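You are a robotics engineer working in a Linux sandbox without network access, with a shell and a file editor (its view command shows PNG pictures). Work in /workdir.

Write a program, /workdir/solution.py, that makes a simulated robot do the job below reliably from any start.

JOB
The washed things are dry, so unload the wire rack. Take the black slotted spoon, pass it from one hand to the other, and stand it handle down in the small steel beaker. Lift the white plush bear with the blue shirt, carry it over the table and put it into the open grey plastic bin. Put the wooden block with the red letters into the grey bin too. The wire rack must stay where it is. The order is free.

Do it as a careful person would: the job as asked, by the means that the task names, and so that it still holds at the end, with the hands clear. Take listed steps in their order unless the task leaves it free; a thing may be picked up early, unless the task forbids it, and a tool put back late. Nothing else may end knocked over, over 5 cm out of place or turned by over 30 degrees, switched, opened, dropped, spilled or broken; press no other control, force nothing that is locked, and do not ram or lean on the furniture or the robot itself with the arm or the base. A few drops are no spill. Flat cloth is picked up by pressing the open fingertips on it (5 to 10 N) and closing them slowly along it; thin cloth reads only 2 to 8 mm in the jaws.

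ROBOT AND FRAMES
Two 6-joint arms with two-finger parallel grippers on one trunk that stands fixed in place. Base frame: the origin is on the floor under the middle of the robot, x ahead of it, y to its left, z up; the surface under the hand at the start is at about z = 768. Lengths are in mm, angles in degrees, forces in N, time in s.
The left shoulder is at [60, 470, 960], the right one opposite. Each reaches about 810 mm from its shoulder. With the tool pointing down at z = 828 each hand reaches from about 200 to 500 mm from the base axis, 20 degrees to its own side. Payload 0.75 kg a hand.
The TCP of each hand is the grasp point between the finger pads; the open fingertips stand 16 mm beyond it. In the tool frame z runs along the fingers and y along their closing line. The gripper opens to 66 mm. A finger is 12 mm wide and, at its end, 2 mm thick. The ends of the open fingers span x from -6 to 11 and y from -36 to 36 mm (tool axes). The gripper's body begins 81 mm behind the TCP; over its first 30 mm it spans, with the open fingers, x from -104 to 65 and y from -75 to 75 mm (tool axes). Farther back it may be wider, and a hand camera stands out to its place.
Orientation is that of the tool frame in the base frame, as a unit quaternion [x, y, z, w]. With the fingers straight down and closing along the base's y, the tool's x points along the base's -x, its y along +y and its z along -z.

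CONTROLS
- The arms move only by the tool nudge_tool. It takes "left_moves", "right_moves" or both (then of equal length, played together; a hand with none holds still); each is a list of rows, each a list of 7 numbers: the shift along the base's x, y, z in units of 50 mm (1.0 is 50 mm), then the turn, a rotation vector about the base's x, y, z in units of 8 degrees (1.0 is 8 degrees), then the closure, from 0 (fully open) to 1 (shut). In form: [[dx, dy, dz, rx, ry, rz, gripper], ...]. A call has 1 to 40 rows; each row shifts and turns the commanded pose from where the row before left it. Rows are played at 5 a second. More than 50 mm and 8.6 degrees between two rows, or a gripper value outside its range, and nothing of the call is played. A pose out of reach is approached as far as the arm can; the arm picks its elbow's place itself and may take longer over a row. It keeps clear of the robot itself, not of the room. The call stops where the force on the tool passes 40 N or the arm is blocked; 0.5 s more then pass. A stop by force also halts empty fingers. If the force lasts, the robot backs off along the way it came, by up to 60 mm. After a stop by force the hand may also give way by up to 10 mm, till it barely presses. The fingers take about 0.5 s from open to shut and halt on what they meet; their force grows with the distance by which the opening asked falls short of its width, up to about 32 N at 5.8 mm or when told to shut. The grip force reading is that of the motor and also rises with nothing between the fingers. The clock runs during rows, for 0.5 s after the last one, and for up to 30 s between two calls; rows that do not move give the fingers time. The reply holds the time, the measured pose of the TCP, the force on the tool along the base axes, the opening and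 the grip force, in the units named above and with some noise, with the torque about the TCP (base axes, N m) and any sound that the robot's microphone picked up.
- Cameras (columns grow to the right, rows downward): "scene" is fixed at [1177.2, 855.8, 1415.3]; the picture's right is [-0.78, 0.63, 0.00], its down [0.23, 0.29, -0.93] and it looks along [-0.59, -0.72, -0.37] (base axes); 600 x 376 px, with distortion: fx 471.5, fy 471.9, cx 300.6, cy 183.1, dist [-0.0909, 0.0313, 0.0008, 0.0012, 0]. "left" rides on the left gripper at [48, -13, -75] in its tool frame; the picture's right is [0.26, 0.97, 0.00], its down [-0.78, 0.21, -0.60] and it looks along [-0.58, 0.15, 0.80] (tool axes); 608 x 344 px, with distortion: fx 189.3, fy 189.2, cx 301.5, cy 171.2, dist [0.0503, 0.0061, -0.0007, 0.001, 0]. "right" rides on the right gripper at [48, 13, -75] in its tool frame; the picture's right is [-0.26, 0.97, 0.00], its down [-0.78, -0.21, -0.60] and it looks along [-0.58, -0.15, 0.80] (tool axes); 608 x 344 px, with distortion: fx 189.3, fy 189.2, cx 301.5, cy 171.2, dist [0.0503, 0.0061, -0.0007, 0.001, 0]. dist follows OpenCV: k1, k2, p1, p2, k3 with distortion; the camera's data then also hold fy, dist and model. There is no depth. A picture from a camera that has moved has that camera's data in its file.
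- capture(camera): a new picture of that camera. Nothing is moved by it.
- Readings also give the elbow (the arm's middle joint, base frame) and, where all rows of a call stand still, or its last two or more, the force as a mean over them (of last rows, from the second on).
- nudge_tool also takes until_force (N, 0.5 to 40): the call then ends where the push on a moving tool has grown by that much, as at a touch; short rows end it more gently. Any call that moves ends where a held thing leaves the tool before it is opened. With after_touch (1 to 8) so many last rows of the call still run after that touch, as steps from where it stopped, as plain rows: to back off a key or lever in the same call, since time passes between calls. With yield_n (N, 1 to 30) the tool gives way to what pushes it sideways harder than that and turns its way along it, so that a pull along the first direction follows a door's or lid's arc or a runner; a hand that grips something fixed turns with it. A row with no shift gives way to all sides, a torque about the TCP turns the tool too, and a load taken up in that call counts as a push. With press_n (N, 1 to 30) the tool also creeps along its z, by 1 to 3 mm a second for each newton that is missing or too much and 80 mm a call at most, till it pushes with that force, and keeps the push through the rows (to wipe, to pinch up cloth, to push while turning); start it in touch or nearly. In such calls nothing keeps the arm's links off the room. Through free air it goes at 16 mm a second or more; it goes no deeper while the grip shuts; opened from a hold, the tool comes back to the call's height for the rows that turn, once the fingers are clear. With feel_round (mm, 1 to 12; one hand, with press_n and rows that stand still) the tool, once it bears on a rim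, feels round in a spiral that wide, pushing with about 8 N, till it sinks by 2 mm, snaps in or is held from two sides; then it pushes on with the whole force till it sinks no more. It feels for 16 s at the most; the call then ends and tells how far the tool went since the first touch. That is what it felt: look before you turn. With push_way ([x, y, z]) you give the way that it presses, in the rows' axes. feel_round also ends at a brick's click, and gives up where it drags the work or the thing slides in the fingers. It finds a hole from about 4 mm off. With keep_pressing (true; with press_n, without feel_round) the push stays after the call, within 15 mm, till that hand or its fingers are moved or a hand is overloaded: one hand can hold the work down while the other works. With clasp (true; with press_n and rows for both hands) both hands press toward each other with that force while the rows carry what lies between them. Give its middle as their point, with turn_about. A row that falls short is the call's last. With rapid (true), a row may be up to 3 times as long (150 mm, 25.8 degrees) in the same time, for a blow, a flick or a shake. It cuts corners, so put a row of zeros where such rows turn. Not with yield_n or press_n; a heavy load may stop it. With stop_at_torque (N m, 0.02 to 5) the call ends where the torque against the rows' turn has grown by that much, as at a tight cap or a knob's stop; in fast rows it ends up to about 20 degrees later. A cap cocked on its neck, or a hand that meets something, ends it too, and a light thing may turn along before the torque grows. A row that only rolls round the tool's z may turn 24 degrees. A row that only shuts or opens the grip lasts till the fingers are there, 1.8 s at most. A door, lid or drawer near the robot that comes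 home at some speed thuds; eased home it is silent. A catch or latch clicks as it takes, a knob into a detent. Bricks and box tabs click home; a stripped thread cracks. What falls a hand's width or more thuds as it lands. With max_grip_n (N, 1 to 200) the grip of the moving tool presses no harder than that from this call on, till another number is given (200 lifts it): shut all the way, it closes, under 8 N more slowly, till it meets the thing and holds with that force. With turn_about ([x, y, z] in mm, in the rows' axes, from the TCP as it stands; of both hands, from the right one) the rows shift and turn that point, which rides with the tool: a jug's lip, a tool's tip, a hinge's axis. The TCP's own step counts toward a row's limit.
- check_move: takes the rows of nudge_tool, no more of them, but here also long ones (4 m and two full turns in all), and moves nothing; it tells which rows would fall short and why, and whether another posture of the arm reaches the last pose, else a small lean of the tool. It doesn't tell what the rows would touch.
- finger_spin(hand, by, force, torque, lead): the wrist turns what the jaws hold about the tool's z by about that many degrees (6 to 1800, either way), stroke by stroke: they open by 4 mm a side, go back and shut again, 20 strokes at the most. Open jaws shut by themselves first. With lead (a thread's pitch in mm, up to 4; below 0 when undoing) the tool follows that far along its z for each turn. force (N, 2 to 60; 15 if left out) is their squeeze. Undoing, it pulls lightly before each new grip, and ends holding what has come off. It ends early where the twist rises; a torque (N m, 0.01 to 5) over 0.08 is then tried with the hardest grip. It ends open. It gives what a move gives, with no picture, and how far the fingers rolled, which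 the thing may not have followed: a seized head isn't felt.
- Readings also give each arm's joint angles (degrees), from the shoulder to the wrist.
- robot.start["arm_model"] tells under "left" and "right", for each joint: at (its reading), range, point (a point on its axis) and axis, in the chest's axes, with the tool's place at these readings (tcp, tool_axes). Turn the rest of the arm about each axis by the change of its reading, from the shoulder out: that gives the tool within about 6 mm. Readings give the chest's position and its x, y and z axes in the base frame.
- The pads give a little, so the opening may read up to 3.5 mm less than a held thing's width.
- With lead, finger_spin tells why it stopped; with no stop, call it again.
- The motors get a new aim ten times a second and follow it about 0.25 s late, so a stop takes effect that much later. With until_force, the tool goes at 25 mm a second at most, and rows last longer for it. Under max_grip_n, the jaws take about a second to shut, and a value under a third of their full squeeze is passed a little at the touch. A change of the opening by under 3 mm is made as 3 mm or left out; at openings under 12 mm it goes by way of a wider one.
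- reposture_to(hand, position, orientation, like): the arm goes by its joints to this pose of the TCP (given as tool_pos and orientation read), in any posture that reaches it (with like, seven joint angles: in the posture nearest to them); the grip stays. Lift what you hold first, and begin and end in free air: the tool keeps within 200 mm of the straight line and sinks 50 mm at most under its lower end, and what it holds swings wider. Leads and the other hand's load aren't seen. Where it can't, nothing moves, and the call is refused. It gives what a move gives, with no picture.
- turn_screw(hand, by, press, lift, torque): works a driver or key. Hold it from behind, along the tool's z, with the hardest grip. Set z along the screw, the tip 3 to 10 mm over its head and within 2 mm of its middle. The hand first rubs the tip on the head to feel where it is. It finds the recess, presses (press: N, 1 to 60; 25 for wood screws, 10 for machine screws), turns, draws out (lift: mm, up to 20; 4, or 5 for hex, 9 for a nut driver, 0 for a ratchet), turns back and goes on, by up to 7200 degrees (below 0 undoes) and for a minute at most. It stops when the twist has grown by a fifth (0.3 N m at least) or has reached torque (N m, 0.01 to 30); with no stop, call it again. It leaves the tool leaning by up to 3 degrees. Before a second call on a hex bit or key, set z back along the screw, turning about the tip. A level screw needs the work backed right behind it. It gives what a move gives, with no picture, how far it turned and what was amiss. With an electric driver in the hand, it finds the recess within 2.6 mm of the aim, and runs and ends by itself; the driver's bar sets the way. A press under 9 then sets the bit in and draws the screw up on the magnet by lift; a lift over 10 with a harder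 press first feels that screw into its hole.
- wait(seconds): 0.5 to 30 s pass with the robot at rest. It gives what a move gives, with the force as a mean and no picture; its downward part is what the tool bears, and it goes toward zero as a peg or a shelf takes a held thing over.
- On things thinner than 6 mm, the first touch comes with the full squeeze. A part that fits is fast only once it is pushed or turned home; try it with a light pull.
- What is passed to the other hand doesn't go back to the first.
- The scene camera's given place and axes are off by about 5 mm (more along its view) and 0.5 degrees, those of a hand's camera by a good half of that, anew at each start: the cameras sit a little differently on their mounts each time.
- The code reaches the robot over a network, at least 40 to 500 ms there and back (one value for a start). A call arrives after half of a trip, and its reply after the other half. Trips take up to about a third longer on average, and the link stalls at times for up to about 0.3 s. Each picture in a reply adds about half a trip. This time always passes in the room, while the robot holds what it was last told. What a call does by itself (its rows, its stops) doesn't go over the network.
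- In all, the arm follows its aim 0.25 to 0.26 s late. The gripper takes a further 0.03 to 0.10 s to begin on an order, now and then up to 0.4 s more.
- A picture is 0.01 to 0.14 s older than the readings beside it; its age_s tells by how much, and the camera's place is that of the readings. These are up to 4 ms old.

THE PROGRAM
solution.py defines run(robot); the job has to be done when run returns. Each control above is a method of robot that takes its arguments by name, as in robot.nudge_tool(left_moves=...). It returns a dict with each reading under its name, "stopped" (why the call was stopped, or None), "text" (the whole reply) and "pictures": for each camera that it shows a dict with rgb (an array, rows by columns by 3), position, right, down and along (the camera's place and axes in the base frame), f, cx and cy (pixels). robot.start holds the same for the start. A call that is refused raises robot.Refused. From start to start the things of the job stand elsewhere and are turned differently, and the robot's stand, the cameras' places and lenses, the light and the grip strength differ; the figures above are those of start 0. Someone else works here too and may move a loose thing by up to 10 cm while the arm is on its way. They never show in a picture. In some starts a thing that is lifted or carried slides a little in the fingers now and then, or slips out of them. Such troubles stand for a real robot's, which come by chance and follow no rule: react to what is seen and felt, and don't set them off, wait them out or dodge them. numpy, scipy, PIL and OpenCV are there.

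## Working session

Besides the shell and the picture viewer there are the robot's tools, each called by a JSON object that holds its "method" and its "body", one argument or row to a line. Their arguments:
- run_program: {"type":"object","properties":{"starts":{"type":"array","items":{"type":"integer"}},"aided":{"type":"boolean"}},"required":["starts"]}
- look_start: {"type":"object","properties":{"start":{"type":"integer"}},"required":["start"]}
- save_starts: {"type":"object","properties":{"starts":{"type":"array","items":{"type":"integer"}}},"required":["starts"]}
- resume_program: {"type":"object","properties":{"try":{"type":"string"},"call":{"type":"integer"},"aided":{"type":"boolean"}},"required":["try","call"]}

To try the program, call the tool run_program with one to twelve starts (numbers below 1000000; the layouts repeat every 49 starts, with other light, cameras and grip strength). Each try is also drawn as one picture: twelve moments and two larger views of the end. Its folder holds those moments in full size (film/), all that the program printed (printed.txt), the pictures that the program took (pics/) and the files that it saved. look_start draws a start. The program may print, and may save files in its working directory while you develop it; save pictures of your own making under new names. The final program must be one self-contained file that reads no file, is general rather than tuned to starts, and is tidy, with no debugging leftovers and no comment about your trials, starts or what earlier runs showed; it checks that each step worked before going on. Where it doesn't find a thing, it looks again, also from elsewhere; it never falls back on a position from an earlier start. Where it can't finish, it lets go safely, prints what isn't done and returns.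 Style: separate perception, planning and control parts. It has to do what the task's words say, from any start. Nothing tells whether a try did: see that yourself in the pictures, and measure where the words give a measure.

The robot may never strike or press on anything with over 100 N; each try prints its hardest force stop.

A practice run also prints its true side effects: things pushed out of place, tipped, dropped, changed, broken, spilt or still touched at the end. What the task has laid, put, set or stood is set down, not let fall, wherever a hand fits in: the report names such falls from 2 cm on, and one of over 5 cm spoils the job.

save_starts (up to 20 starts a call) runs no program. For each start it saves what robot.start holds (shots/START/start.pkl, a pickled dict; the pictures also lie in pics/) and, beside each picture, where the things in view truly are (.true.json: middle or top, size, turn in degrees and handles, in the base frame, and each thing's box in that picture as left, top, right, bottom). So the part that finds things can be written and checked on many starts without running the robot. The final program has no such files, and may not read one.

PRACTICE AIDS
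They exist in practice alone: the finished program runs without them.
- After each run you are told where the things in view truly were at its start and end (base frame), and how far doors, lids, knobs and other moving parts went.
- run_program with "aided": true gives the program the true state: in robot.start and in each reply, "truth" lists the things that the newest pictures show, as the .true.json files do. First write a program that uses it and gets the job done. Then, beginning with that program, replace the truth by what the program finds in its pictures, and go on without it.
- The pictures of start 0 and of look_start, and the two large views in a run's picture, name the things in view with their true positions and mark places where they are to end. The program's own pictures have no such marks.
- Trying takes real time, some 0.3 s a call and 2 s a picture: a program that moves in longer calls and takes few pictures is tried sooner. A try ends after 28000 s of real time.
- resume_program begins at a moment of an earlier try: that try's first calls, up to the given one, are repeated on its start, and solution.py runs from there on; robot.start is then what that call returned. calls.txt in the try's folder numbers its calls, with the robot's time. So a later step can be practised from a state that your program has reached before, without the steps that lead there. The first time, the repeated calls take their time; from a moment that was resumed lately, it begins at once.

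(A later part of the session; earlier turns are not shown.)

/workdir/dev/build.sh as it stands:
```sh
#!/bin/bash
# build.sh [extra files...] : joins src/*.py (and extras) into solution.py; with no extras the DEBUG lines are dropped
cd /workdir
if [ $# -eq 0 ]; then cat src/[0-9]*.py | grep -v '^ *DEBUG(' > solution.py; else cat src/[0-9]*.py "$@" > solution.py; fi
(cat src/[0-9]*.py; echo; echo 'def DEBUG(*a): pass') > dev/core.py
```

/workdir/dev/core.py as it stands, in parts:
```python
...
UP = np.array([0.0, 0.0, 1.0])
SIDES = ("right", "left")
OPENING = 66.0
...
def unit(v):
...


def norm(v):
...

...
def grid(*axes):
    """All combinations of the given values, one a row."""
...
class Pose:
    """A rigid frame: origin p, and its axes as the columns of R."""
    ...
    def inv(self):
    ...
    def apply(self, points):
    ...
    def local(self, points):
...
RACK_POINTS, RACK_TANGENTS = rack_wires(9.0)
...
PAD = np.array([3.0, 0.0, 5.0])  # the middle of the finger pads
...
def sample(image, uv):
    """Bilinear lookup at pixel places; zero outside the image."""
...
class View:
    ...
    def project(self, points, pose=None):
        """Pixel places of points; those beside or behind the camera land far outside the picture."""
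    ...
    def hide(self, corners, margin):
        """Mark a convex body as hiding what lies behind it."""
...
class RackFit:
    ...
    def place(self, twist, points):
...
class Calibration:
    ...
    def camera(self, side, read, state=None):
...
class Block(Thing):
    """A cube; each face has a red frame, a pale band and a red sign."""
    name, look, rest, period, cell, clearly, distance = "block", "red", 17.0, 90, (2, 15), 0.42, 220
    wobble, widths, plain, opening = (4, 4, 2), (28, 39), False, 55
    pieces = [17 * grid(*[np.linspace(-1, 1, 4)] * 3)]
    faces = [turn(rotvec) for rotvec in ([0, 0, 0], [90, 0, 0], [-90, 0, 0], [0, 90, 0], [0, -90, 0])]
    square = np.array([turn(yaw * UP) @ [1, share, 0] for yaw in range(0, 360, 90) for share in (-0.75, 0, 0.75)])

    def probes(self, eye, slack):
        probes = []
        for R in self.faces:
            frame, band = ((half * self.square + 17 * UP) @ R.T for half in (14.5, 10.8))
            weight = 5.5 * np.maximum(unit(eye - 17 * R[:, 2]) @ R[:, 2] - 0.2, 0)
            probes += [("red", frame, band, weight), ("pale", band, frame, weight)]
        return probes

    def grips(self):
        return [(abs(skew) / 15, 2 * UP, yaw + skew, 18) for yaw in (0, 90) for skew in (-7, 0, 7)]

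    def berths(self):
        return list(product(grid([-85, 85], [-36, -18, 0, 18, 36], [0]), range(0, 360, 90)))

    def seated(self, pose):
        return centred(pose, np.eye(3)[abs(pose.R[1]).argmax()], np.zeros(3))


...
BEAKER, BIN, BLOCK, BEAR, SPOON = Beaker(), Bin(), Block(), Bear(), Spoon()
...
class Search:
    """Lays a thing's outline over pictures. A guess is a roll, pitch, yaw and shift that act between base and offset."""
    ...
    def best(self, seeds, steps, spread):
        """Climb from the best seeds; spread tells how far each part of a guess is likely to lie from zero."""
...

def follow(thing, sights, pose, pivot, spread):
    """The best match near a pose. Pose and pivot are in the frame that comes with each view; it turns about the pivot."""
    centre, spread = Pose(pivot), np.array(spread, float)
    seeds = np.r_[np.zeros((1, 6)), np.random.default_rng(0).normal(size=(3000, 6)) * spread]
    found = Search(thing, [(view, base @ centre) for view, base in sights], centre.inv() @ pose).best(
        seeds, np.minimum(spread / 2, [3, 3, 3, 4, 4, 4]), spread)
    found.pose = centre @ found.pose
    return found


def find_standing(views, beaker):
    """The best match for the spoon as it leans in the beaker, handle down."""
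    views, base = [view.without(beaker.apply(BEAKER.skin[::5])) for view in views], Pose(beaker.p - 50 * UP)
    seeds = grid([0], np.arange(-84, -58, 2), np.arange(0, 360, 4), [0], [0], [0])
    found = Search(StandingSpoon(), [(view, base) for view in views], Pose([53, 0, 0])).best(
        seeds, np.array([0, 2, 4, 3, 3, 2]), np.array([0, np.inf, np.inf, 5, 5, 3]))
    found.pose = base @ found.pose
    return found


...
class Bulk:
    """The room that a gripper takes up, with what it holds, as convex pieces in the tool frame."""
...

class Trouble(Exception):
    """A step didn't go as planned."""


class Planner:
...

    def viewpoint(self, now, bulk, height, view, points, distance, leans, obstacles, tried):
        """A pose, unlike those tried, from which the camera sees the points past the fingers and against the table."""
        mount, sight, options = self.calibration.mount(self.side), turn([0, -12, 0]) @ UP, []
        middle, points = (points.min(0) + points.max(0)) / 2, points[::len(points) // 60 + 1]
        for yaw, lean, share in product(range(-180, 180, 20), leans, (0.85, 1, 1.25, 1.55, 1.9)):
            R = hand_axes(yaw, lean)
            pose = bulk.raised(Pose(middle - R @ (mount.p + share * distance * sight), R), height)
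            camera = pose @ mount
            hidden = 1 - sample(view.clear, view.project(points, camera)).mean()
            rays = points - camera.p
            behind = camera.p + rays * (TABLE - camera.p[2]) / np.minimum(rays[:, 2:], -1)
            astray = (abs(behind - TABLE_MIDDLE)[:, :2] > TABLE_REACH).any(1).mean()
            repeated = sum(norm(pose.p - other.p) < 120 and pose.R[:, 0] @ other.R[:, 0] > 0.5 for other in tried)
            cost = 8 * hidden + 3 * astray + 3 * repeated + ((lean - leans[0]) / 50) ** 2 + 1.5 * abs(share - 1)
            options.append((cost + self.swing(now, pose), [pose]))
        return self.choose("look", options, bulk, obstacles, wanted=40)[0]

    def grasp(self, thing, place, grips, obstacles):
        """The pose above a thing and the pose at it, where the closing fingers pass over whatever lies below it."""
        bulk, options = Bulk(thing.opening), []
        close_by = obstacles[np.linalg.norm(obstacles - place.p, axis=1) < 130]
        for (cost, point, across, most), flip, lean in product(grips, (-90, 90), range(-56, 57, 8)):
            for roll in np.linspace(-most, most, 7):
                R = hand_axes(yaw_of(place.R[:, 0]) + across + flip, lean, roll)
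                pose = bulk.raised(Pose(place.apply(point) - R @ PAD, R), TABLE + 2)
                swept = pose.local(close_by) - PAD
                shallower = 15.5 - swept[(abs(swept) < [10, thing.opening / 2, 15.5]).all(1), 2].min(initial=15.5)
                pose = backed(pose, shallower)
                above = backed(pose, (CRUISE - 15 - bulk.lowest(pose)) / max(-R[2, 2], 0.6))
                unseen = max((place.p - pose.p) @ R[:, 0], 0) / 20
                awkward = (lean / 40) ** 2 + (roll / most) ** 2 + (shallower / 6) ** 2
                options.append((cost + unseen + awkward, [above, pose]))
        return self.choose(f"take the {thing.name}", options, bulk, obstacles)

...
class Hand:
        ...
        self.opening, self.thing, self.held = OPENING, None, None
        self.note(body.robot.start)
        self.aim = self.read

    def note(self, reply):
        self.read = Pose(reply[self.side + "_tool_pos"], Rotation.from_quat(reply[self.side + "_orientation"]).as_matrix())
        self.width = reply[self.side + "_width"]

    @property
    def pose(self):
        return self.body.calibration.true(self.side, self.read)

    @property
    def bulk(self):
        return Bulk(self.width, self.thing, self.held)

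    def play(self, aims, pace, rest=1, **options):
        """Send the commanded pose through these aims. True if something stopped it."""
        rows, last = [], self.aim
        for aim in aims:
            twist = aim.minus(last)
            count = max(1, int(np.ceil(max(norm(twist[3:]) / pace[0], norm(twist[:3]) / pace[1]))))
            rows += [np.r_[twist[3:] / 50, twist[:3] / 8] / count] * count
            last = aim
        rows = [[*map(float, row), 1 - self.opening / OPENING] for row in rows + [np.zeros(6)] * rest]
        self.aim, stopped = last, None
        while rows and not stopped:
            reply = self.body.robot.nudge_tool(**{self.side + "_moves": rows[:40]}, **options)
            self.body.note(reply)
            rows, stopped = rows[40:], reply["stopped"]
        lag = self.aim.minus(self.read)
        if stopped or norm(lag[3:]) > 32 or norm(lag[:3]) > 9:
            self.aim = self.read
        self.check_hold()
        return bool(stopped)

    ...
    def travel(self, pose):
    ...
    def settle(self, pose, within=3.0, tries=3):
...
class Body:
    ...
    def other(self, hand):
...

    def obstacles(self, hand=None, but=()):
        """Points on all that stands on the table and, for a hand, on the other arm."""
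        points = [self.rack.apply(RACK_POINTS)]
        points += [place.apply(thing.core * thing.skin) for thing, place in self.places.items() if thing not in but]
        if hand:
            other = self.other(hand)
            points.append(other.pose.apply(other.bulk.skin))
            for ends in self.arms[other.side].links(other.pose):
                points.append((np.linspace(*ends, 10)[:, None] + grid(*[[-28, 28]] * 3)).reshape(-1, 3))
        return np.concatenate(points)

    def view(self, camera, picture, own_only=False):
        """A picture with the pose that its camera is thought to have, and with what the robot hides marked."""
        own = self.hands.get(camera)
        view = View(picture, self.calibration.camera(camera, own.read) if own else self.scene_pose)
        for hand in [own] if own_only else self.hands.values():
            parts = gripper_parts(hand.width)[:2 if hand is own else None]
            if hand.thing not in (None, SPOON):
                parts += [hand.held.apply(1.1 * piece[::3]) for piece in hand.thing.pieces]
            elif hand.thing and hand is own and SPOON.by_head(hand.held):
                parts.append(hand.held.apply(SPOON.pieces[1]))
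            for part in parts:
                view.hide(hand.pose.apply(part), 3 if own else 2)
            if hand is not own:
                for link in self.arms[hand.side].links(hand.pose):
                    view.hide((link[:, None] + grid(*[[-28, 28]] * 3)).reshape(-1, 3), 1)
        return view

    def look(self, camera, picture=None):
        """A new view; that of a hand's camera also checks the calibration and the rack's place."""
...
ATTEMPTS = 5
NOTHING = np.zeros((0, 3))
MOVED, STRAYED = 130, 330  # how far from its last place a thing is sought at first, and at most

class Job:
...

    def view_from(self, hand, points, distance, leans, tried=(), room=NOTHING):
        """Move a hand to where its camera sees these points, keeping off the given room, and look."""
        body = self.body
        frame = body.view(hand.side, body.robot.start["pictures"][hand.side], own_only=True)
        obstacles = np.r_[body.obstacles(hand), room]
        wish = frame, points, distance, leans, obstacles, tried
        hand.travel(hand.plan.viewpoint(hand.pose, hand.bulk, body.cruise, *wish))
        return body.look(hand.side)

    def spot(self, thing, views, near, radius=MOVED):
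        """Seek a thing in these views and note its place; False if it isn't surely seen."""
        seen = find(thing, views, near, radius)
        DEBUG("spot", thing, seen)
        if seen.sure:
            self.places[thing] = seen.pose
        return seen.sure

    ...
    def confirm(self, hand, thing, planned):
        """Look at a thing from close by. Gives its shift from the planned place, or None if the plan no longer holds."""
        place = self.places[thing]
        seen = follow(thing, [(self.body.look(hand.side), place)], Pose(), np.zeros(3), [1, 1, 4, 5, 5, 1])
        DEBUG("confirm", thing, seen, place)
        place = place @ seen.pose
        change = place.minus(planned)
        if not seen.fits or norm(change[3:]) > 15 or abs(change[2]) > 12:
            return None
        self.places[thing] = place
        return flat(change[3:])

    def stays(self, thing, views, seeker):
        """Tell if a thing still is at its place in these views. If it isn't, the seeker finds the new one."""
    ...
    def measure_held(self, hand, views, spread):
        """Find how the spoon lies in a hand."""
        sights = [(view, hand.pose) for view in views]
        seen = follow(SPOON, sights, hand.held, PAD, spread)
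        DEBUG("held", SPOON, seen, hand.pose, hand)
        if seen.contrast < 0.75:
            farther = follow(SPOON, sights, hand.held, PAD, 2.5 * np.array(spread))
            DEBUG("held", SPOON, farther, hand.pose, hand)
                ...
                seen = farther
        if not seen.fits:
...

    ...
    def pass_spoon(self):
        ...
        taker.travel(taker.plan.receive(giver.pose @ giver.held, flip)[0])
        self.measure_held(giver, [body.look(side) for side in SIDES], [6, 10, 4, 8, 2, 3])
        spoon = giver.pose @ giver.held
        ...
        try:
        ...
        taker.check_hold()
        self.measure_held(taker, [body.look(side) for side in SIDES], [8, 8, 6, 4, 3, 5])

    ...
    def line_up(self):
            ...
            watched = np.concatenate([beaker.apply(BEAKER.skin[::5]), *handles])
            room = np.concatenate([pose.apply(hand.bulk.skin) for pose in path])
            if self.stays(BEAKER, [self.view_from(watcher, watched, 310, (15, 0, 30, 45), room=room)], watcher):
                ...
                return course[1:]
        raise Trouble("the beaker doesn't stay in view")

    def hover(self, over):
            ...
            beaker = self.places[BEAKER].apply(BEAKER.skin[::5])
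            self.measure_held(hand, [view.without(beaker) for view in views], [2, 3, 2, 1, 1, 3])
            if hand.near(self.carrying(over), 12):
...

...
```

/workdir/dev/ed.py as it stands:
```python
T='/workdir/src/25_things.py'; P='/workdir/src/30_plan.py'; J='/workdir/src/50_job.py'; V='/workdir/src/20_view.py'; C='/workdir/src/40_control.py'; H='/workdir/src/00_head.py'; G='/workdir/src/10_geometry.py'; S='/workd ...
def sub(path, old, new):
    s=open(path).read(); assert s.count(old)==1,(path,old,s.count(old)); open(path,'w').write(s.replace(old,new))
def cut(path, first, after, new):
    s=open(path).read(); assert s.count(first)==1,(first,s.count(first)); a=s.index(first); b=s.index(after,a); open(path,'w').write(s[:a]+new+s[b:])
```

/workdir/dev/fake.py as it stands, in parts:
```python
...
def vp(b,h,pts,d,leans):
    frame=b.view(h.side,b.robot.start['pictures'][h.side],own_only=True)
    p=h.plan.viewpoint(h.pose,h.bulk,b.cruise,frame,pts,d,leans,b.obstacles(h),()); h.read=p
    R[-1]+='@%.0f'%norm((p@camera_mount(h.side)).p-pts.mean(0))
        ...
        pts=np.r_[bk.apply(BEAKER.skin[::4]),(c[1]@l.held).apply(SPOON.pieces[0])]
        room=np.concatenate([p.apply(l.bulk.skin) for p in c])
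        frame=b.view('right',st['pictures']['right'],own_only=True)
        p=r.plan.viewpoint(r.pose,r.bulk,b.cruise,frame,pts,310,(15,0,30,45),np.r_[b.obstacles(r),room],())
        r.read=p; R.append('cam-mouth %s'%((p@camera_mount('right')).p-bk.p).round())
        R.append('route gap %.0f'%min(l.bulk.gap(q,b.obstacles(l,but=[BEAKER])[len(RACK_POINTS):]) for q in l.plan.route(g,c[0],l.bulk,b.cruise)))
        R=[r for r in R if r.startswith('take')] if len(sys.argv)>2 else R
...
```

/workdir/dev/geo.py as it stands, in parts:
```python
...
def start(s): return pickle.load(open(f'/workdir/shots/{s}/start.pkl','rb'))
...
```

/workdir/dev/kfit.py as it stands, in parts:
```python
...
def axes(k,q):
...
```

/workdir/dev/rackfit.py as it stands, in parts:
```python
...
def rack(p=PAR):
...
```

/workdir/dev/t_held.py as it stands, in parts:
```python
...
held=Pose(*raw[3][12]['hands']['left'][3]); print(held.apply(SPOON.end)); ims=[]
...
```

View /workdir/view/b.png

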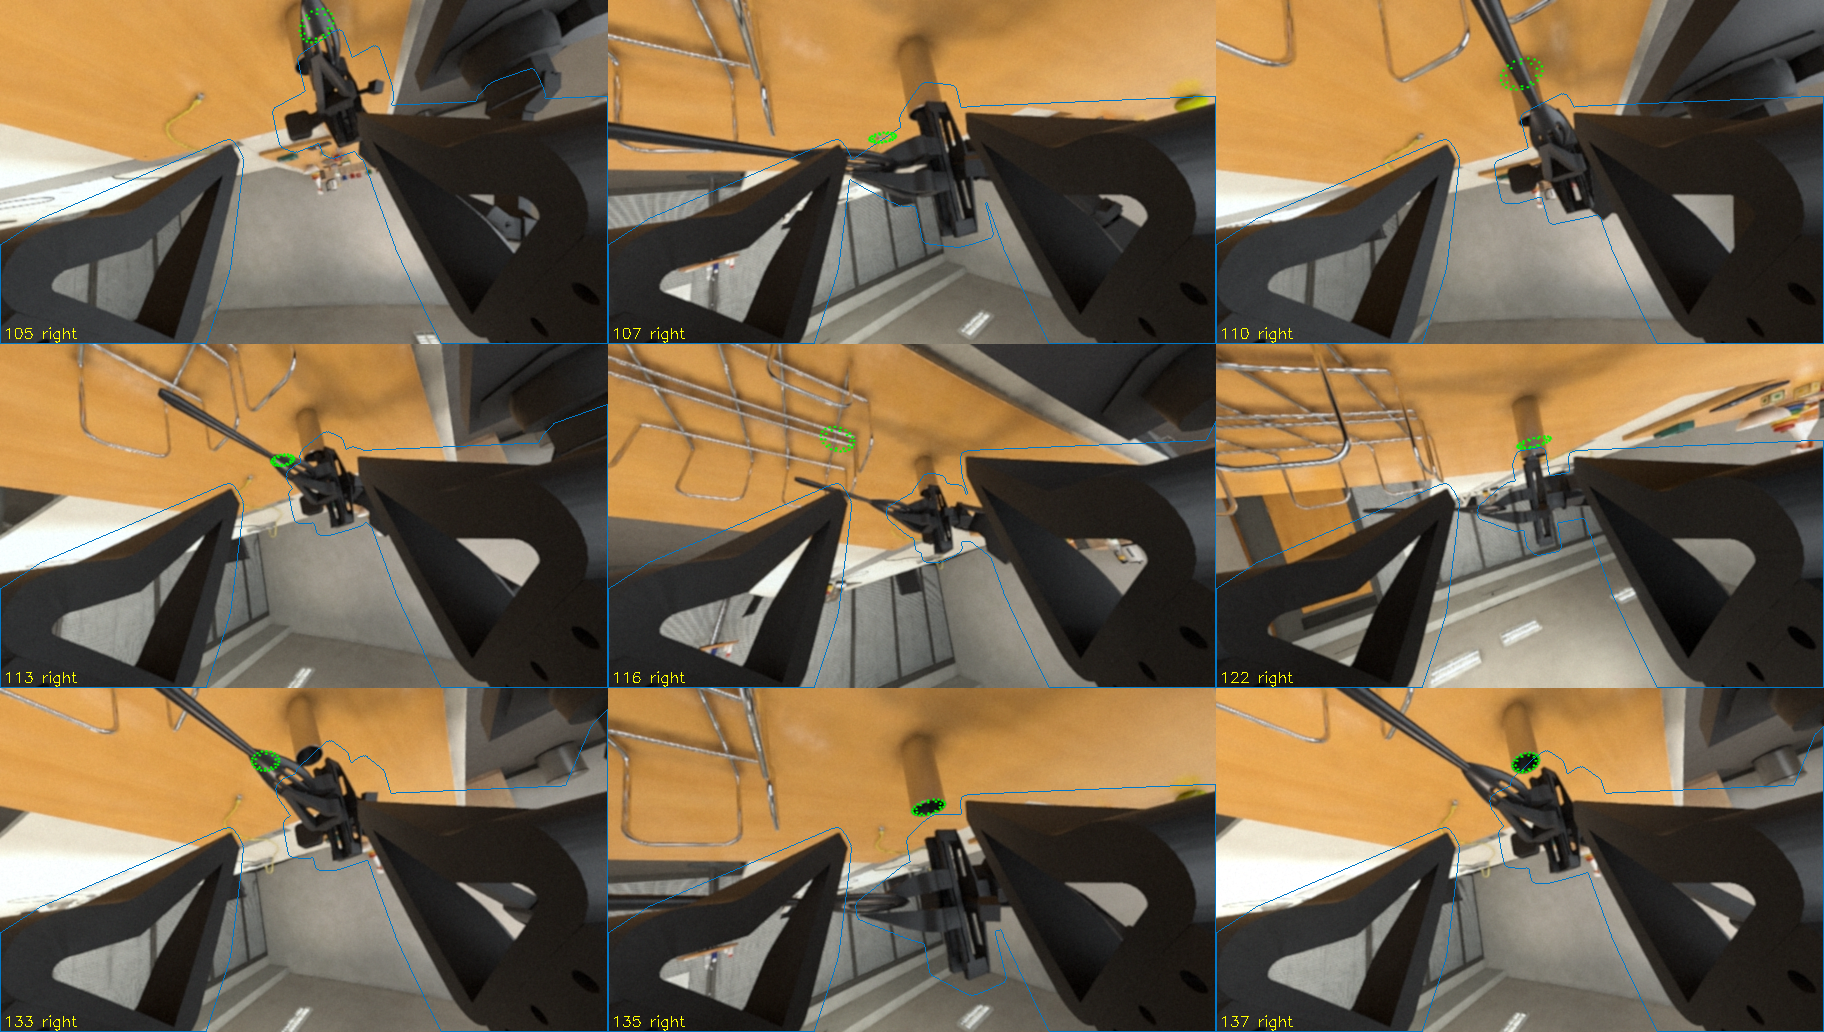

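View /workdir/view/a.png

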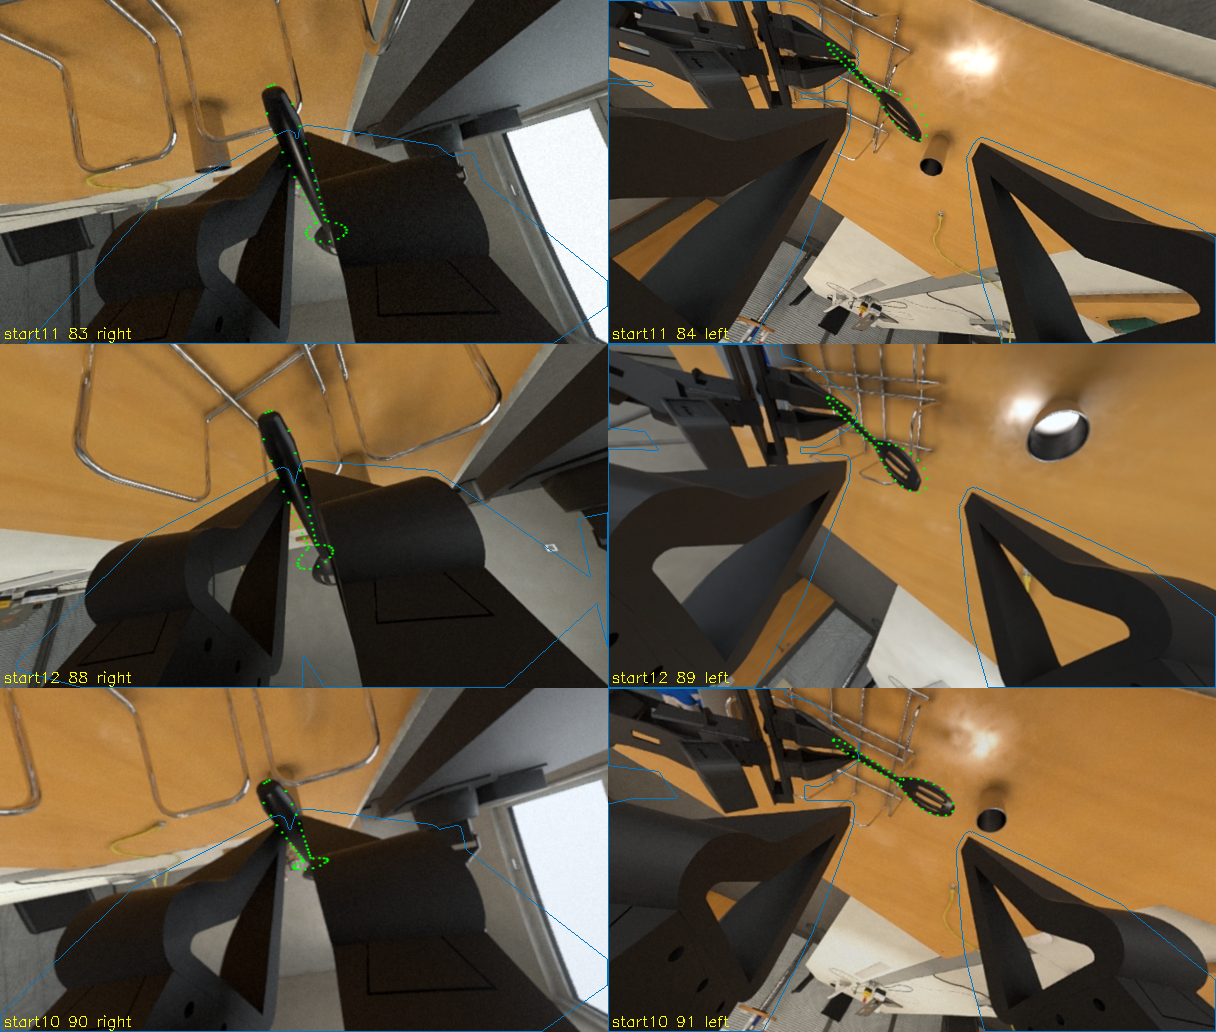

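```bash
cd /workdir && python - <<'E'
import sys; sys.path.insert(0,'dev')
from ed import *
cut(T,"def follow(","def find_standing",'''def follow(thing, sights, pose, spread, pivot=(0, 0, 0)):
    """The best match near a pose, which is in the frame that comes with each view. Spread and pivot are in its axes."""
    centre, spread = pose @ Pose(pivot), np.array(spread, float)
    seeds = np.r_[np.zeros((1, 6)), np.random.default_rng(0).normal(size=(4000, 6)) * spread]
    found = Search(thing, [(view, base @ centre) for view, base in sights], Pose(pivot).inv()).best(
        seeds, np.minimum(spread / 2, [8, 3, 3, 4, 4, 4]), spread)
    found.pose = centre @ found.pose
    return found


''')
sub(J,"seen = follow(thing, [(self.body.look(hand.side), place)], Pose(), np.zeros(3), [1, 1, 4, 5, 5, 1])","seen = follow(thing, [(self.body.look(hand.side), place)], Pose(), [2, 2, 4, 5, 5, 2])")
sub(J,'''        sights = [(view, hand.pose) for view in views]
        seen = follow(SPOON, sights, hand.held, PAD, spread)''','''        sights, pivot = [(view, hand.pose) for view in views], hand.held.local(PAD) * [1, 0, 0]
        seen = follow(SPOON, sights, hand.held, spread, pivot)''')
sub(J,"farther = follow(SPOON, sights, hand.held, PAD, 2.5 * np.array(spread))","farther = follow(SPOON, sights, hand.held, 2.5 * np.array(spread), pivot)")
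sub(T,"(4, 4, 2), (28, 39)","(8, 8, 5), (28, 39)")
# occlusion by the other arm
sub(P,'''class Trouble(Exception):''','''def blocked(eye, points, blockers):
    """For each point, whether the line of sight to it passes close by one of the blockers."""
    along = (blockers - eye) @ unit(points - eye).T
    aside = ((blockers - eye) ** 2).sum(1, keepdims=True) - along ** 2
    return ((aside < 20 ** 2) & (along > 0) & (along < np.linalg.norm(points - eye, axis=1) - 30)).any(0)


class Trouble(Exception):''')
sub(P,"points, distance, leans, obstacles, tried):","points, distance, leans, obstacles, blockers, tried):")
sub(P,"points[::len(points) // 60 + 1]","points[::len(points) // 40 + 1]")
sub(P,"hidden = 1 - sample(view.clear, view.project(points, camera)).mean()","hidden = 1 - (sample(view.clear, view.project(points, camera)) * ~blocked(camera.p, points, blockers)).mean()")
cut(C,'''    def obstacles(self, hand=None''','''    def view(self''','''    def obstacles(self, hand=None, but=()):
        """Points on all that stands on the table and, for a hand, on the other arm."""
        points = [place.apply(thing.core * thing.skin) for thing, place in self.places.items() if thing not in but]
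        return np.concatenate([self.rack.apply(RACK_POINTS), self.other(hand).skin if hand else NOTHING, *points])

''')
sub(C,'''    def play(self, aims''','''    @property
    def links(self):
        """Points on the upper arm, and points on the forearm."""
        return [(np.linspace(*ends, 10)[:, None] + grid(*[[-28, 28]] * 3)).reshape(-1, 3)
                for ends in self.body.arms[self.side].links(self.pose)]

    @property
    def skin(self):
        return np.concatenate([self.pose.apply(self.bulk.skin), *self.links])

    def play(self, aims''')
sub(C,'''                for link in self.arms[hand.side].links(hand.pose):
                    view.hide((link[:, None] + grid(*[[-28, 28]] * 3)).reshape(-1, 3), 1)''','''                for link in hand.links:
                    view.hide(np.r_[link[:8], link[-8:]], 1)''')
sub(J,"NOTHING = np.zeros((0, 3))\n","")
sub(H,"SIDES = (","NOTHING = np.zeros((0, 3))\nSIDES = (")
cut(J,"    def view_from(","    def spot(",'''    def view_from(self, hand, points, distance, leans, tried=(), room=NOTHING):
        """Move a hand to where its camera sees these points, and look. room is where the other hand is going to be."""
        body = self.body
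        frame = body.view(hand.side, body.robot.start["pictures"][hand.side], own_only=True)
        obstacles, blockers = np.r_[body.obstacles(hand), room], room if len(room) else body.other(hand).skin
        wish = frame, points, distance, leans, obstacles, blockers, tried
        hand.travel(hand.plan.viewpoint(hand.pose, hand.bulk, body.cruise, *wish))
        return body.look(hand.side)

''')
cut(J,'''            room = np.concatenate([pose.apply(hand.bulk.skin)''','''        raise Trouble("the beaker doesn't stay''','''            room = np.concatenate([pose.apply(Bulk(hand.width).skin) for pose in path[:3]])
            self.view_from(watcher, watched, 310, (15, 0, 30, 45), room=room)
            hand.travel(path[0])
            hand.settle(path[0], within=6, tries=1)
            views = [body.look(side) for side in SIDES]
            if self.stays(BEAKER, views[:1], watcher):
                self.measure_held(hand, views, [4, 5, 8, 6, 3, 2])
                return course[1:]
''')
sub(J,"[6, 10, 4, 8, 2, 3]","[14, 10, 3, 6, 2, 4]")
sub(J,"[8, 8, 6, 4, 3, 5]","[6, 8, 8, 5, 4, 3]")
sub(J,"[2, 3, 2, 1, 1, 3]","[2, 2, 3, 3, 1, 1]")
sub(P,"shallower = 15.5 - swept[(abs(swept) < [10, thing.opening / 2, 15.5]).all(1), 2].min(initial=15.5)","shallower = 19 - swept[(abs(swept) < [10, thing.opening / 2, 19]).all(1), 2].min(initial=19)")
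sub(P,"(shallower / 6) ** 2","(shallower / 9) ** 2")
F='/workdir/dev/fake.py'
sub(F,"b.obstacles(h),())","b.obstacles(h),b.other(h).skin,())")
sub(F,"np.r_[b.obstacles(r),room],())","np.r_[b.obstacles(r),room],room,())")
sub(F,"room=np.concatenate([p.apply(l.bulk.skin) for p in c])","room=np.concatenate([p.apply(Bulk(3).skin) for p in c[:3]])")
sub(F,"b.obstacles(l,but=[BEAKER])[len(RACK_POINTS):]","r.skin")
E
dev/build.sh dev/logwrap.py; cat dev/t_held.py; python dev/t_blk.py block; python dev/fake.py "range(0,49,3)" | cut -c1-330
```

```text
import sys; sys.path.insert(0,'/workdir/dev')
from show import *
log,V=load('011_start2')
raw=pickle.load(open('/workdir/runs/011_start2/log.pkl','rb'))
held=Pose(*raw[3][12]['hands']['left'][3]); print(held.apply(SPOON.end)); ims=[]
for v in V:
    if v.side=='left' and v.n in (15,21,27,33,39,45):
        b=v.hands['left'][0]; v=v.without((b@held).apply(SPOON.pieces[1]))
        for h in (held,held.twisted(np.array([4,12,0,0,0,3.]),PAD),held.twisted(np.array([-4,-8,0,0,0,3.]),PAD)):
            f=follow(SPOON,[(v,b)],h,PAD,[5,8,3,3,2,6]); print(v.n,'%.2f %.2f'%(f.contrast,f.shown),f.pose.apply(SPOON.end))
        ims.append(tile(v,SPOON,b@f.pose,str(v.n)))
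montage(ims,3,'/workdir/view/a.png')
    009_start2:104 d393 c 0.14 [-70.3  61.6  -4.9  -3.7] neg 0.09
    013_start2:52 d469 c 0.13 [ 62.4 141.   -2.   34.9] neg 0.13
    015_start13:62 d213 c 0.37 [ -9.    1.9 -10.4  16.6] neg 0.17
    015_start13:65 d211 c 0.56 [ 2.8 -9.8 -8.5 12.2] neg 0.19
block 78 ok 74 near [0.47 0.61 0.7 ] far [0.31 0.31 0.51] neg [0.16 0.22 0.35] err sd [2.03 2.14 2.67 1.28]
0 [ 567. -461.] out 0.0 0.0 | look 1.4/40/15@500 | take 0.6/13/16 tip20 [ 2. -0. -3.] | rise 0.1/20/16 | set 0.2/17/16 | look 1.4/40/55@574 | take 1.3/11/27 tip2 [0. 0. 2.] | rise 0.4/21/27 | set 2.0/11/8 | take 0.8/21/10 tip7 [-60.   0.   2.] | rise 2.6/8/10 | take 0.1/40/69 | flip1 [400.  10. 966.] | reach 0.3/40/17 | look 1.2
3 [ 526. -456.] out 0.0 0.0 | look 1.4/40/15@500 | take 0.6/13/16 tip20 [ 2.  0. -3.] | rise 0.1/20/16 | set 0.3/20/8 | look 1.2/40/55@463 | take 0.8/13/14 tip2 [0. 0. 3.] | rise 0.4/20/14 | set 1.1/13/0 | take 0.7/21/9 tip9 [-60.   0.   2.] | rise 2.0/10/9 | take 0.1/40/69 | flip1 [400.  10. 966.] | reach 0.3/40/18 | look 0.9/4
6 [ 495. -443.] out 0.0 0.0 | look 1.4/40/15@500 | take 0.6/13/16 tip20 [ 2.  0. -3.] | rise 0.1/20/16 | set 0.2/20/8 | look 1.1/40/55@463 | take 0.8/13/14 tip2 [0. 0. 3.] | rise 0.4/20/14 | set 1.3/11/0 | take 0.7/21/9 tip9 [-60.   0.   2.] | rise 2.0/10/9 | take 0.1/40/69 | flip1 [400.  10. 966.] | reach 0.3/40/19 | look 1.1/4
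9 [ 408. -437.] out 0.0 0.0 | look 1.6/40/15@500 | take 0.6/13/16 tip20 [ 2.  0. -3.] | rise 0.1/20/16 | set 0.3/20/8 | look 1.1/40/55@370 | take 1.4/11/27 tip2 [0. 0. 2.] | rise 0.5/21/27 | set 2.1/9/8 | take 0.8/21/10 tip7 [-60.   0.   2.] | rise 2.6/8/10 | take 0.1/40/69 | flip1 [400.  10. 966.] | reach 0.3/40/16 | look 1.2/4
12 [ 354. -395.] out 0.0 0.0 | look 1.4/40/15@500 | take 0.6/13/16 tip20 [ 2.  0. -3.] | rise 0.1/20/16 | set 0.3/20/8 | look 1.5/40/45@463 | take 0.8/13/14 tip2 [0. 0. 3.] | rise 0.4/20/14 | set 1.5/11/0 | take 0.7/21/9 tip9 [-60.   0.   2.] | rise 2.0/10/9 | take 0.1/40/69 | flip1 [400.  10. 966.] | reach 0.3/40/18 | look 1.2/
15 [ 379. -474.] out 0.0 0.0 | look 1.4/40/15@500 | take 0.6/13/16 tip20 [ 2.  0. -3.] | rise 0.1/20/16 | set 0.3/20/8 | look 1.5/40/55@463 | take 0.8/13/14 tip2 [0. 0. 3.] | rise 0.4/20/14 | set 1.4/11/0 | take 0.7/21/9 tip9 [-60.   0.   2.] | rise 2.0/10/9 | take 0.1/40/69 | flip1 [400.  10. 966.] | reach 0.3/40/18 | look 1.0/
18 [ 335. -489.] out 0.0 0.0 | look 1.4/40/15@500 | take 0.6/13/16 tip20 [ 2.  0. -3.] | rise 0.1/20/16 | set 0.4/20/8 | look 1.4/40/55@463 | take 0.8/13/14 tip2 [0. 0. 3.] | rise 0.4/20/14 | set 1.2/11/0 | take 0.7/21/9 tip9 [-60.   0.   2.] | rise 2.0/10/9 | take 0.1/40/69 | flip1 [400.  10. 966.] | reach 0.3/40/19 | look 0.8/
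21 [ 341. -390.] out 0.0 0.0 | look 1.5/40/15@500 | take 0.6/13/16 tip20 [ 2.  0. -3.] | rise 0.1/20/16 | set 0.4/20/8 | look 1.7/40/55@463 | take 1.4/11/27 tip2 [0. 0. 2.] | rise 0.6/21/27 | set 2.9/8/12 | take 0.8/21/10 tip7 [-60.   0.   2.] | rise 2.6/8/10 | take 0.1/40/69 | flip1 [400.  10. 966.] | reach 0.3/40/18 | look 1.1
24 [ 518. -463.] out 0.0 0.0 | look 1.4/40/15@500 | take 0.6/13/16 tip20 [ 2.  0. -3.] | rise 0.1/20/16 | set 0.4/20/8 | look 1.2/40/55@574 | take 0.8/13/14 tip2 [0. 0. 3.] | rise 0.4/20/14 | set 1.3/10/8 | take 0.7/21/9 tip9 [-60.   0.   2.] | rise 2.0/10/9 | take 0.1/40/69 | flip1 [400.  10. 966.] | reach 0.4/40/18 | look 1.0/
27 [ 373. -478.] out 0.0 0.0 | look 1.4/40/15@500 | take 0.6/13/16 tip20 [ 2.  0. -3.] | rise 0.1/20/16 | set 0.3/20/8 | look 1.3/40/55@463 | take 0.8/13/14 tip2 [0. 0. 3.] | rise 0.4/20/14 | set 1.2/11/0 | take 0.7/21/9 tip9 [-60.   0.   2.] | rise 2.0/10/9 | take 0.1/40/69 | flip1 [400.  10. 966.] | reach 0.3/40/17 | look 1.1/
30 [ 560. -600.] out 0.0 0.0 | look 1.3/40/15@500 | take 0.6/13/16 tip20 [ 2. -0. -3.] | rise 0.1/20/16 | set 0.4/20/8 | look 2.0/40/55@703 | take 0.9/13/14 tip2 [0. 0. 3.] | rise 0.5/20/14 | set 1.3/10/8 | take 0.7/21/9 tip9 [-60.   0.   2.] | rise 2.1/10/9 | take 0.1/40/69 | flip1 [400.  10. 966.] | reach 0.6/40/19 | look 1.0/
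33 [ 560. -600.] out 0.0 0.0 | look 1.5/40/15@500 | take 0.6/13/16 tip20 [ 2.  0. -3.] | rise 0.1/20/16 | set 0.3/20/8 | look 2.1/40/55@703 | take 1.4/11/27 tip2 [0. 0. 2.] | rise 0.6/21/27 | set 2.7/8/8 | take 0.8/21/10 tip7 [-60.   0.   2.] | rise 2.6/8/10 | take 0.1/40/69 | flip1 [400.  10. 966.] | reach 0.3/40/16 | look 1.5/
36 [ 560. -600.] out 0.0 0.0 | look 1.4/40/15@500 | take 0.6/13/16 tip20 [ 2.  0. -3.] | rise 0.1/20/16 | set 0.3/17/16 | look 2.0/40/55@703 | take 0.8/13/14 tip2 [0. 0. 3.] | rise 0.4/20/14 | set 2.0/13/0 | take 0.7/21/9 tip9 [-60.   0.   2.] | rise 2.0/10/9 | take 0.1/40/69 | flip1 [400.  10. 966.] | reach 0.3/40/15 | look 1.4
39 [ 423. -536.] out 0.0 0.0 | look 1.4/40/15@500 | take 0.6/13/16 tip20 [ 2.  0. -3.] | rise 0.1/20/16 | set 0.2/20/8 | look 1.4/40/55@574 | take 0.7/13/12 tip2 [0. 0. 2.] | rise 0.3/21/12 | set 1.0/14/8 | take 0.7/21/9 tip9 [-60.   0.   2.] | rise 2.0/10/9 | take 0.1/40/69 | flip1 [400.  10. 966.] | reach 0.3/40/17 | look 1.0/
42 [ 426. -421.] out 0.0 0.0 | look 1.6/40/15@500 | take 0.6/13/16 tip20 [ 2.  0. -3.] | rise 0.1/20/16 | set 0.2/20/8 | look 0.9/40/55@463 | take 1.4/11/27 tip2 [0. 0. 2.] | rise 0.6/21/27 | set 2.1/9/8 | take 0.8/21/10 tip7 [-60.   0.   2.] | rise 2.6/8/10 | take 0.1/40/69 | flip1 [400.  10. 966.] | reach 0.3/40/15 | look 1.2/
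45 [ 492. -429.] out 0.0 0.0 | look 1.6/40/15@500 | take 0.6/13/16 tip20 [ 2.  0. -3.] | rise 0.1/20/16 | set 0.4/20/8 | look 0.9/40/55@463 | take 1.4/11/27 tip2 [0. 0. 2.] | rise 0.5/21/27 | set 2.2/8/8 | take 0.8/21/10 tip7 [-60.   0.   2.] | rise 2.6/8/10 | take 0.1/40/69 | flip1 [400.  10. 966.] | reach 0.3/40/18 | look 1.2/
48 [ 409. -443.] out 0.0 0.0 | look 1.6/40/15@500 | take 0.6/13/16 tip20 [ 2.  0. -3.] | rise 0.1/20/16 | set 0.4/20/8 | look 1.0/40/55@463 | take 1.4/11/27 tip2 [0. 0. 2.] | rise 0.5/21/27 | set 2.1/9/8 | take 0.8/21/10 tip7 [-60.   0.   2.] | rise 2.6/8/10 | take 0.1/40/69 | flip1 [400.  10. 966.] | reach 0.3/40/17 | look 1.0/
```

```bash
cd /workdir && ls && wc -l src/* solution.py && ls runs | tail -20
```

```text
dev
pics
runs
shots
solution.py
src
start0
view
    22 src/00_head.py
   114 src/10_geometry.py
    57 src/15_shapes.py
   344 src/20_view.py
   296 src/25_things.py
   210 src/30_plan.py
   187 src/40_control.py
   402 src/50_job.py
  1725 solution.py
  3357 total
005_start9
006_start36
007_start0
008_start0
008_start1
009_start2
010_start2
011_start2
012_start2
013_start2
014_start3
014_start4
014_start5
014_start7
015_start10
015_start11
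015_start12
015_start13
015_start6
015_start8
```

```bash
cd /workdir && cat src/00_head.py src/10_geometry.py src/15_shapes.py
```

```text
"""Unload the wire rack: bear and block into the grey bin, spoon by way of both hands into the beaker.

The parts: geometry, shapes of the things, perception, planning, control, and the job itself.
Lengths are in mm, angles in degrees. The arms' readings are off by some degrees, so each picture
that shows the rack also calibrates them; all places are kept in a frame that is fixed to the rack
and lies close to the base frame.
"""
from copy import copy
from functools import cached_property
from itertools import product

import cv2
import numpy as np
from scipy.optimize import least_squares
from scipy.spatial import ConvexHull
from scipy.spatial.transform import Rotation

TABLE, TABLE_FRONT = 768.0, 200.0
UP = np.array([0.0, 0.0, 1.0])
NOTHING = np.zeros((0, 3))
SIDES = ("right", "left")
OPENING = 66.0


# ---------------------------------------------------------------- geometry

def unit(v):
    v = np.asarray(v, float)
    return v / (np.linalg.norm(v, axis=-1, keepdims=True) + 1e-12)


def norm(v):
    return float(np.linalg.norm(v))


def turn(rotvec):
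    """Rotation matrix of a rotation vector in degrees."""
    return cv2.Rodrigues(np.radians(np.asarray(rotvec, float)))[0]


def heading(yaw):
    return np.array([np.cos(np.radians(yaw)), np.sin(np.radians(yaw)), 0.0])


def yaw_of(v):
    return float(np.degrees(np.arctan2(v[1], v[0])))


def flat(v):
    return np.array([v[0], v[1], 0.0])


def at_height(v, z):
    return np.array([v[0], v[1], z], float)


def grid(*axes):
    """All combinations of the given values, one a row."""
    return np.stack(np.meshgrid(*axes, indexing="ij"), -1).reshape(-1, len(axes)).astype(float)


def hand_axes(yaw=0.0, lean=0.0, roll=0.0):
    """Tool axes with the fingers down, then leaning toward the heading yaw and rolled sideways."""
    return turn(yaw * UP) @ turn([0, -lean, 0]) @ turn([roll, 0, 0]) @ np.diag([-1.0, 1.0, -1.0])


class Pose:
    """A rigid frame: origin p, and its axes as the columns of R."""

    def __init__(self, p=(0, 0, 0), R=np.eye(3)):
        self.p, self.R = np.array(p, float), np.array(R, float)

    def __matmul__(self, other):
        return Pose(self.apply(other.p), self.R @ other.R)

    def inv(self):
        return Pose(-self.p @ self.R, self.R.T)

    def apply(self, points):
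        return np.asarray(points, float) @ self.R.T + self.p

    def local(self, points):
        return (np.asarray(points, float) - self.p) @ self.R

    def shifted(self, step):
        return Pose(self.p + step, self.R)

    def twisted(self, twist, pivot=None):
        """This frame turned by twist[:3] about the pivot (or its origin), then shifted by twist[3:]."""
        pivot, R = self.p if pivot is None else pivot, turn(twist[:3])
        return Pose(pivot + R @ (self.p - pivot) + twist[3:], R @ self.R)

    def minus(self, other):
        """The twist that takes the other frame to this one."""
        return np.r_[Rotation.from_matrix(self.R @ other.R.T).as_rotvec(degrees=True), self.p - other.p]

    def toward(self, other, share):
        return self.twisted(other.minus(self) * share)


class Kinematics:
    """One arm with its elbow up. Joints: waist, upper arm's rise, elbow, forearm roll, wrist bend, spin."""

    def __init__(self, start, side):
        model = start["arm_model"][side]
        points = np.array(model["point"], float)
        self.shoulder = points[1] + start["chest position"]
        self.upper, self.fore = norm(points[3] - points[1]), norm(points[5] - points[3])
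        self.hand = norm(model["tcp"] - points[5])

    def links(self, pose):
        """The ends of the upper arm and of the forearm."""
        waist, rise = self.inverse(pose)[:2]
        elbow = self.shoulder + self.upper * turn(waist * UP) @ turn([0, -rise, 0])[:, 0]
        return np.array([[self.shoulder, elbow], [elbow, pose.p - self.hand * pose.R[:, 2]]])

    def forward(self, q):
        waist = turn(q[0] * UP)
        upper, fore = waist @ turn([0, -q[1], 0]), waist @ turn([0, q[2] - q[1], 0])
        hand = fore @ turn([q[3], 0, 0]) @ turn([0, q[4], 0]) @ turn([q[5], 0, 0])
        p = self.shoulder + self.upper * upper[:, 0] + self.fore * fore[:, 0] + self.hand * hand[:, 0]
        return Pose(p, np.c_[-hand[:, 2], hand[:, 1], hand[:, 0]])

    def inverse(self, pose):
        """Joint angles for a pose; beyond its reach the arm points there, stretched."""
        wrist = pose.p - self.hand * pose.R[:, 2] - self.shoulder
        a, b, d = self.upper, self.fore, norm(wrist)
        at_shoulder, at_wrist = np.degrees(np.arccos(np.clip(
            [(a * a + d * d - b * b) / (2 * a * d), (b * b + d * d - a * a) / (2 * b * d)], -1, 1)))
        waist, rise = yaw_of(wrist), np.degrees(np.arcsin(wrist[2] / d))
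        fore = turn(waist * UP) @ turn([0, at_wrist - rise, 0])
        z = pose.R[:, 2] @ fore
        roll, bend = np.degrees([np.arctan2(z[1], -z[2]), np.arccos(np.clip(z[0], -1, 1))])
        y = pose.R[:, 1] @ fore @ turn([roll, 0, 0]) @ turn([0, bend, 0])
        return np.array([waist, rise + at_shoulder, at_shoulder + at_wrist, roll, bend,
                         np.degrees(np.arctan2(y[2], y[1]))])


# ---------------------------------------------------------------- shapes

def bent_wire(corners, radii, step):
    """Points and tangents along a closed wire with right-angled, rounded corners."""
    corners, out = np.array(corners, float), []
    for i, (here, r) in enumerate(zip(corners, radii)):
        after, r_after = corners[(i + 1) % len(radii)], radii[(i + 1) % len(radii)]
        u, v = unit(here - corners[i - 1]), unit(after - here)
        count = max(1, round(1.6 * r / step))
        for t in (np.arange(count) + 0.5) / count * np.pi / 2:
            out.append((here + r * (u * (np.sin(t) - 1) + v * (1 - np.cos(t))), u * np.cos(t) + v * np.sin(t)))
        length = norm(after - here) - r - r_after
        count = round(length / step)
        out += [(here + v * (r + length * (k + 0.5) / count), v) for k in range(count)]
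    return out


def rack_wires(step):
    """The rack: two loops of wire each way, their ends bent up. The origin is its middle, on the table."""
    out = []
    for order, half, inner, outer, low in (((0, 1, 2), 143.7, 32.1, 118.8, 2.5), ((1, 0, 2), 161.0, 12.0, 98.5, 7.2)):
        for sign in (-1, 1):
            a, b, top = sign * inner, sign * outer, 108.0
            corners = np.array([(half, a, low), (half, a, top), (half, b, top), (half, b, low),
                                (-half, b, low), (-half, b, top), (-half, a, top), (-half, a, low)])
            out += bent_wire(corners[:, order], [5, 17.5, 17.5, 5] * 2, step)
    return np.array([o[0] for o in out]), np.array([o[1] for o in out])


RACK_POINTS, RACK_TANGENTS = rack_wires(9.0)


def camera_mount(side):
    """Where a hand's camera is meant to sit, in the tool frame."""
    s = 1 if side == "right" else -1
    axes = np.array([[-0.2561 * s, 0.9667, 0], [-0.7757, -0.2056 * s, -0.5967], [-0.5768, -0.1528 * s, 0.8025]])
    return Pose([48.2, 13.0 * s, -75.0], Rotation.from_matrix(axes.T).as_matrix())


def fingertip_outline(sign, width):
    """A fingertip as its camera sees it: a long edge, the two corners, the other long edge (tool frame)."""
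    points = np.array([[14, 11.5, -9], [9, 0, 16], [-1.5, 0, 16], [-10.7, 2.6, -9]])
    return (points + [0, width / 2, 0]) * [1, sign, 1]


def gripper_parts(width):
    """Convex pieces that cover a gripper, each as its corners in the tool frame; the fingers come first."""
    finger = np.r_[grid([-1.5, 9], [0, 3], [16]), grid([-11, 14], [0, 12], [-9]), grid([-21, 20], [0, 33], [-36, -64])]
    fingers = [(finger + [0, width / 2, 0]) * [1, sign, 1] for sign in (-1, 1)]
    rail, bracket = grid([-36, 28], [-80, 80], [-64, -100]), grid([-116, 0], [-32, 32], [-90, -135])
    wrist, camera = grid([-32, 32], [-32, 32], [-100, -225]), grid([20, 65], [-28, 28], [-66, -111])
    return fingers + [rail, bracket, wrist, camera]


PAD = np.array([3.0, 0.0, 5.0])  # the middle of the finger pads
```

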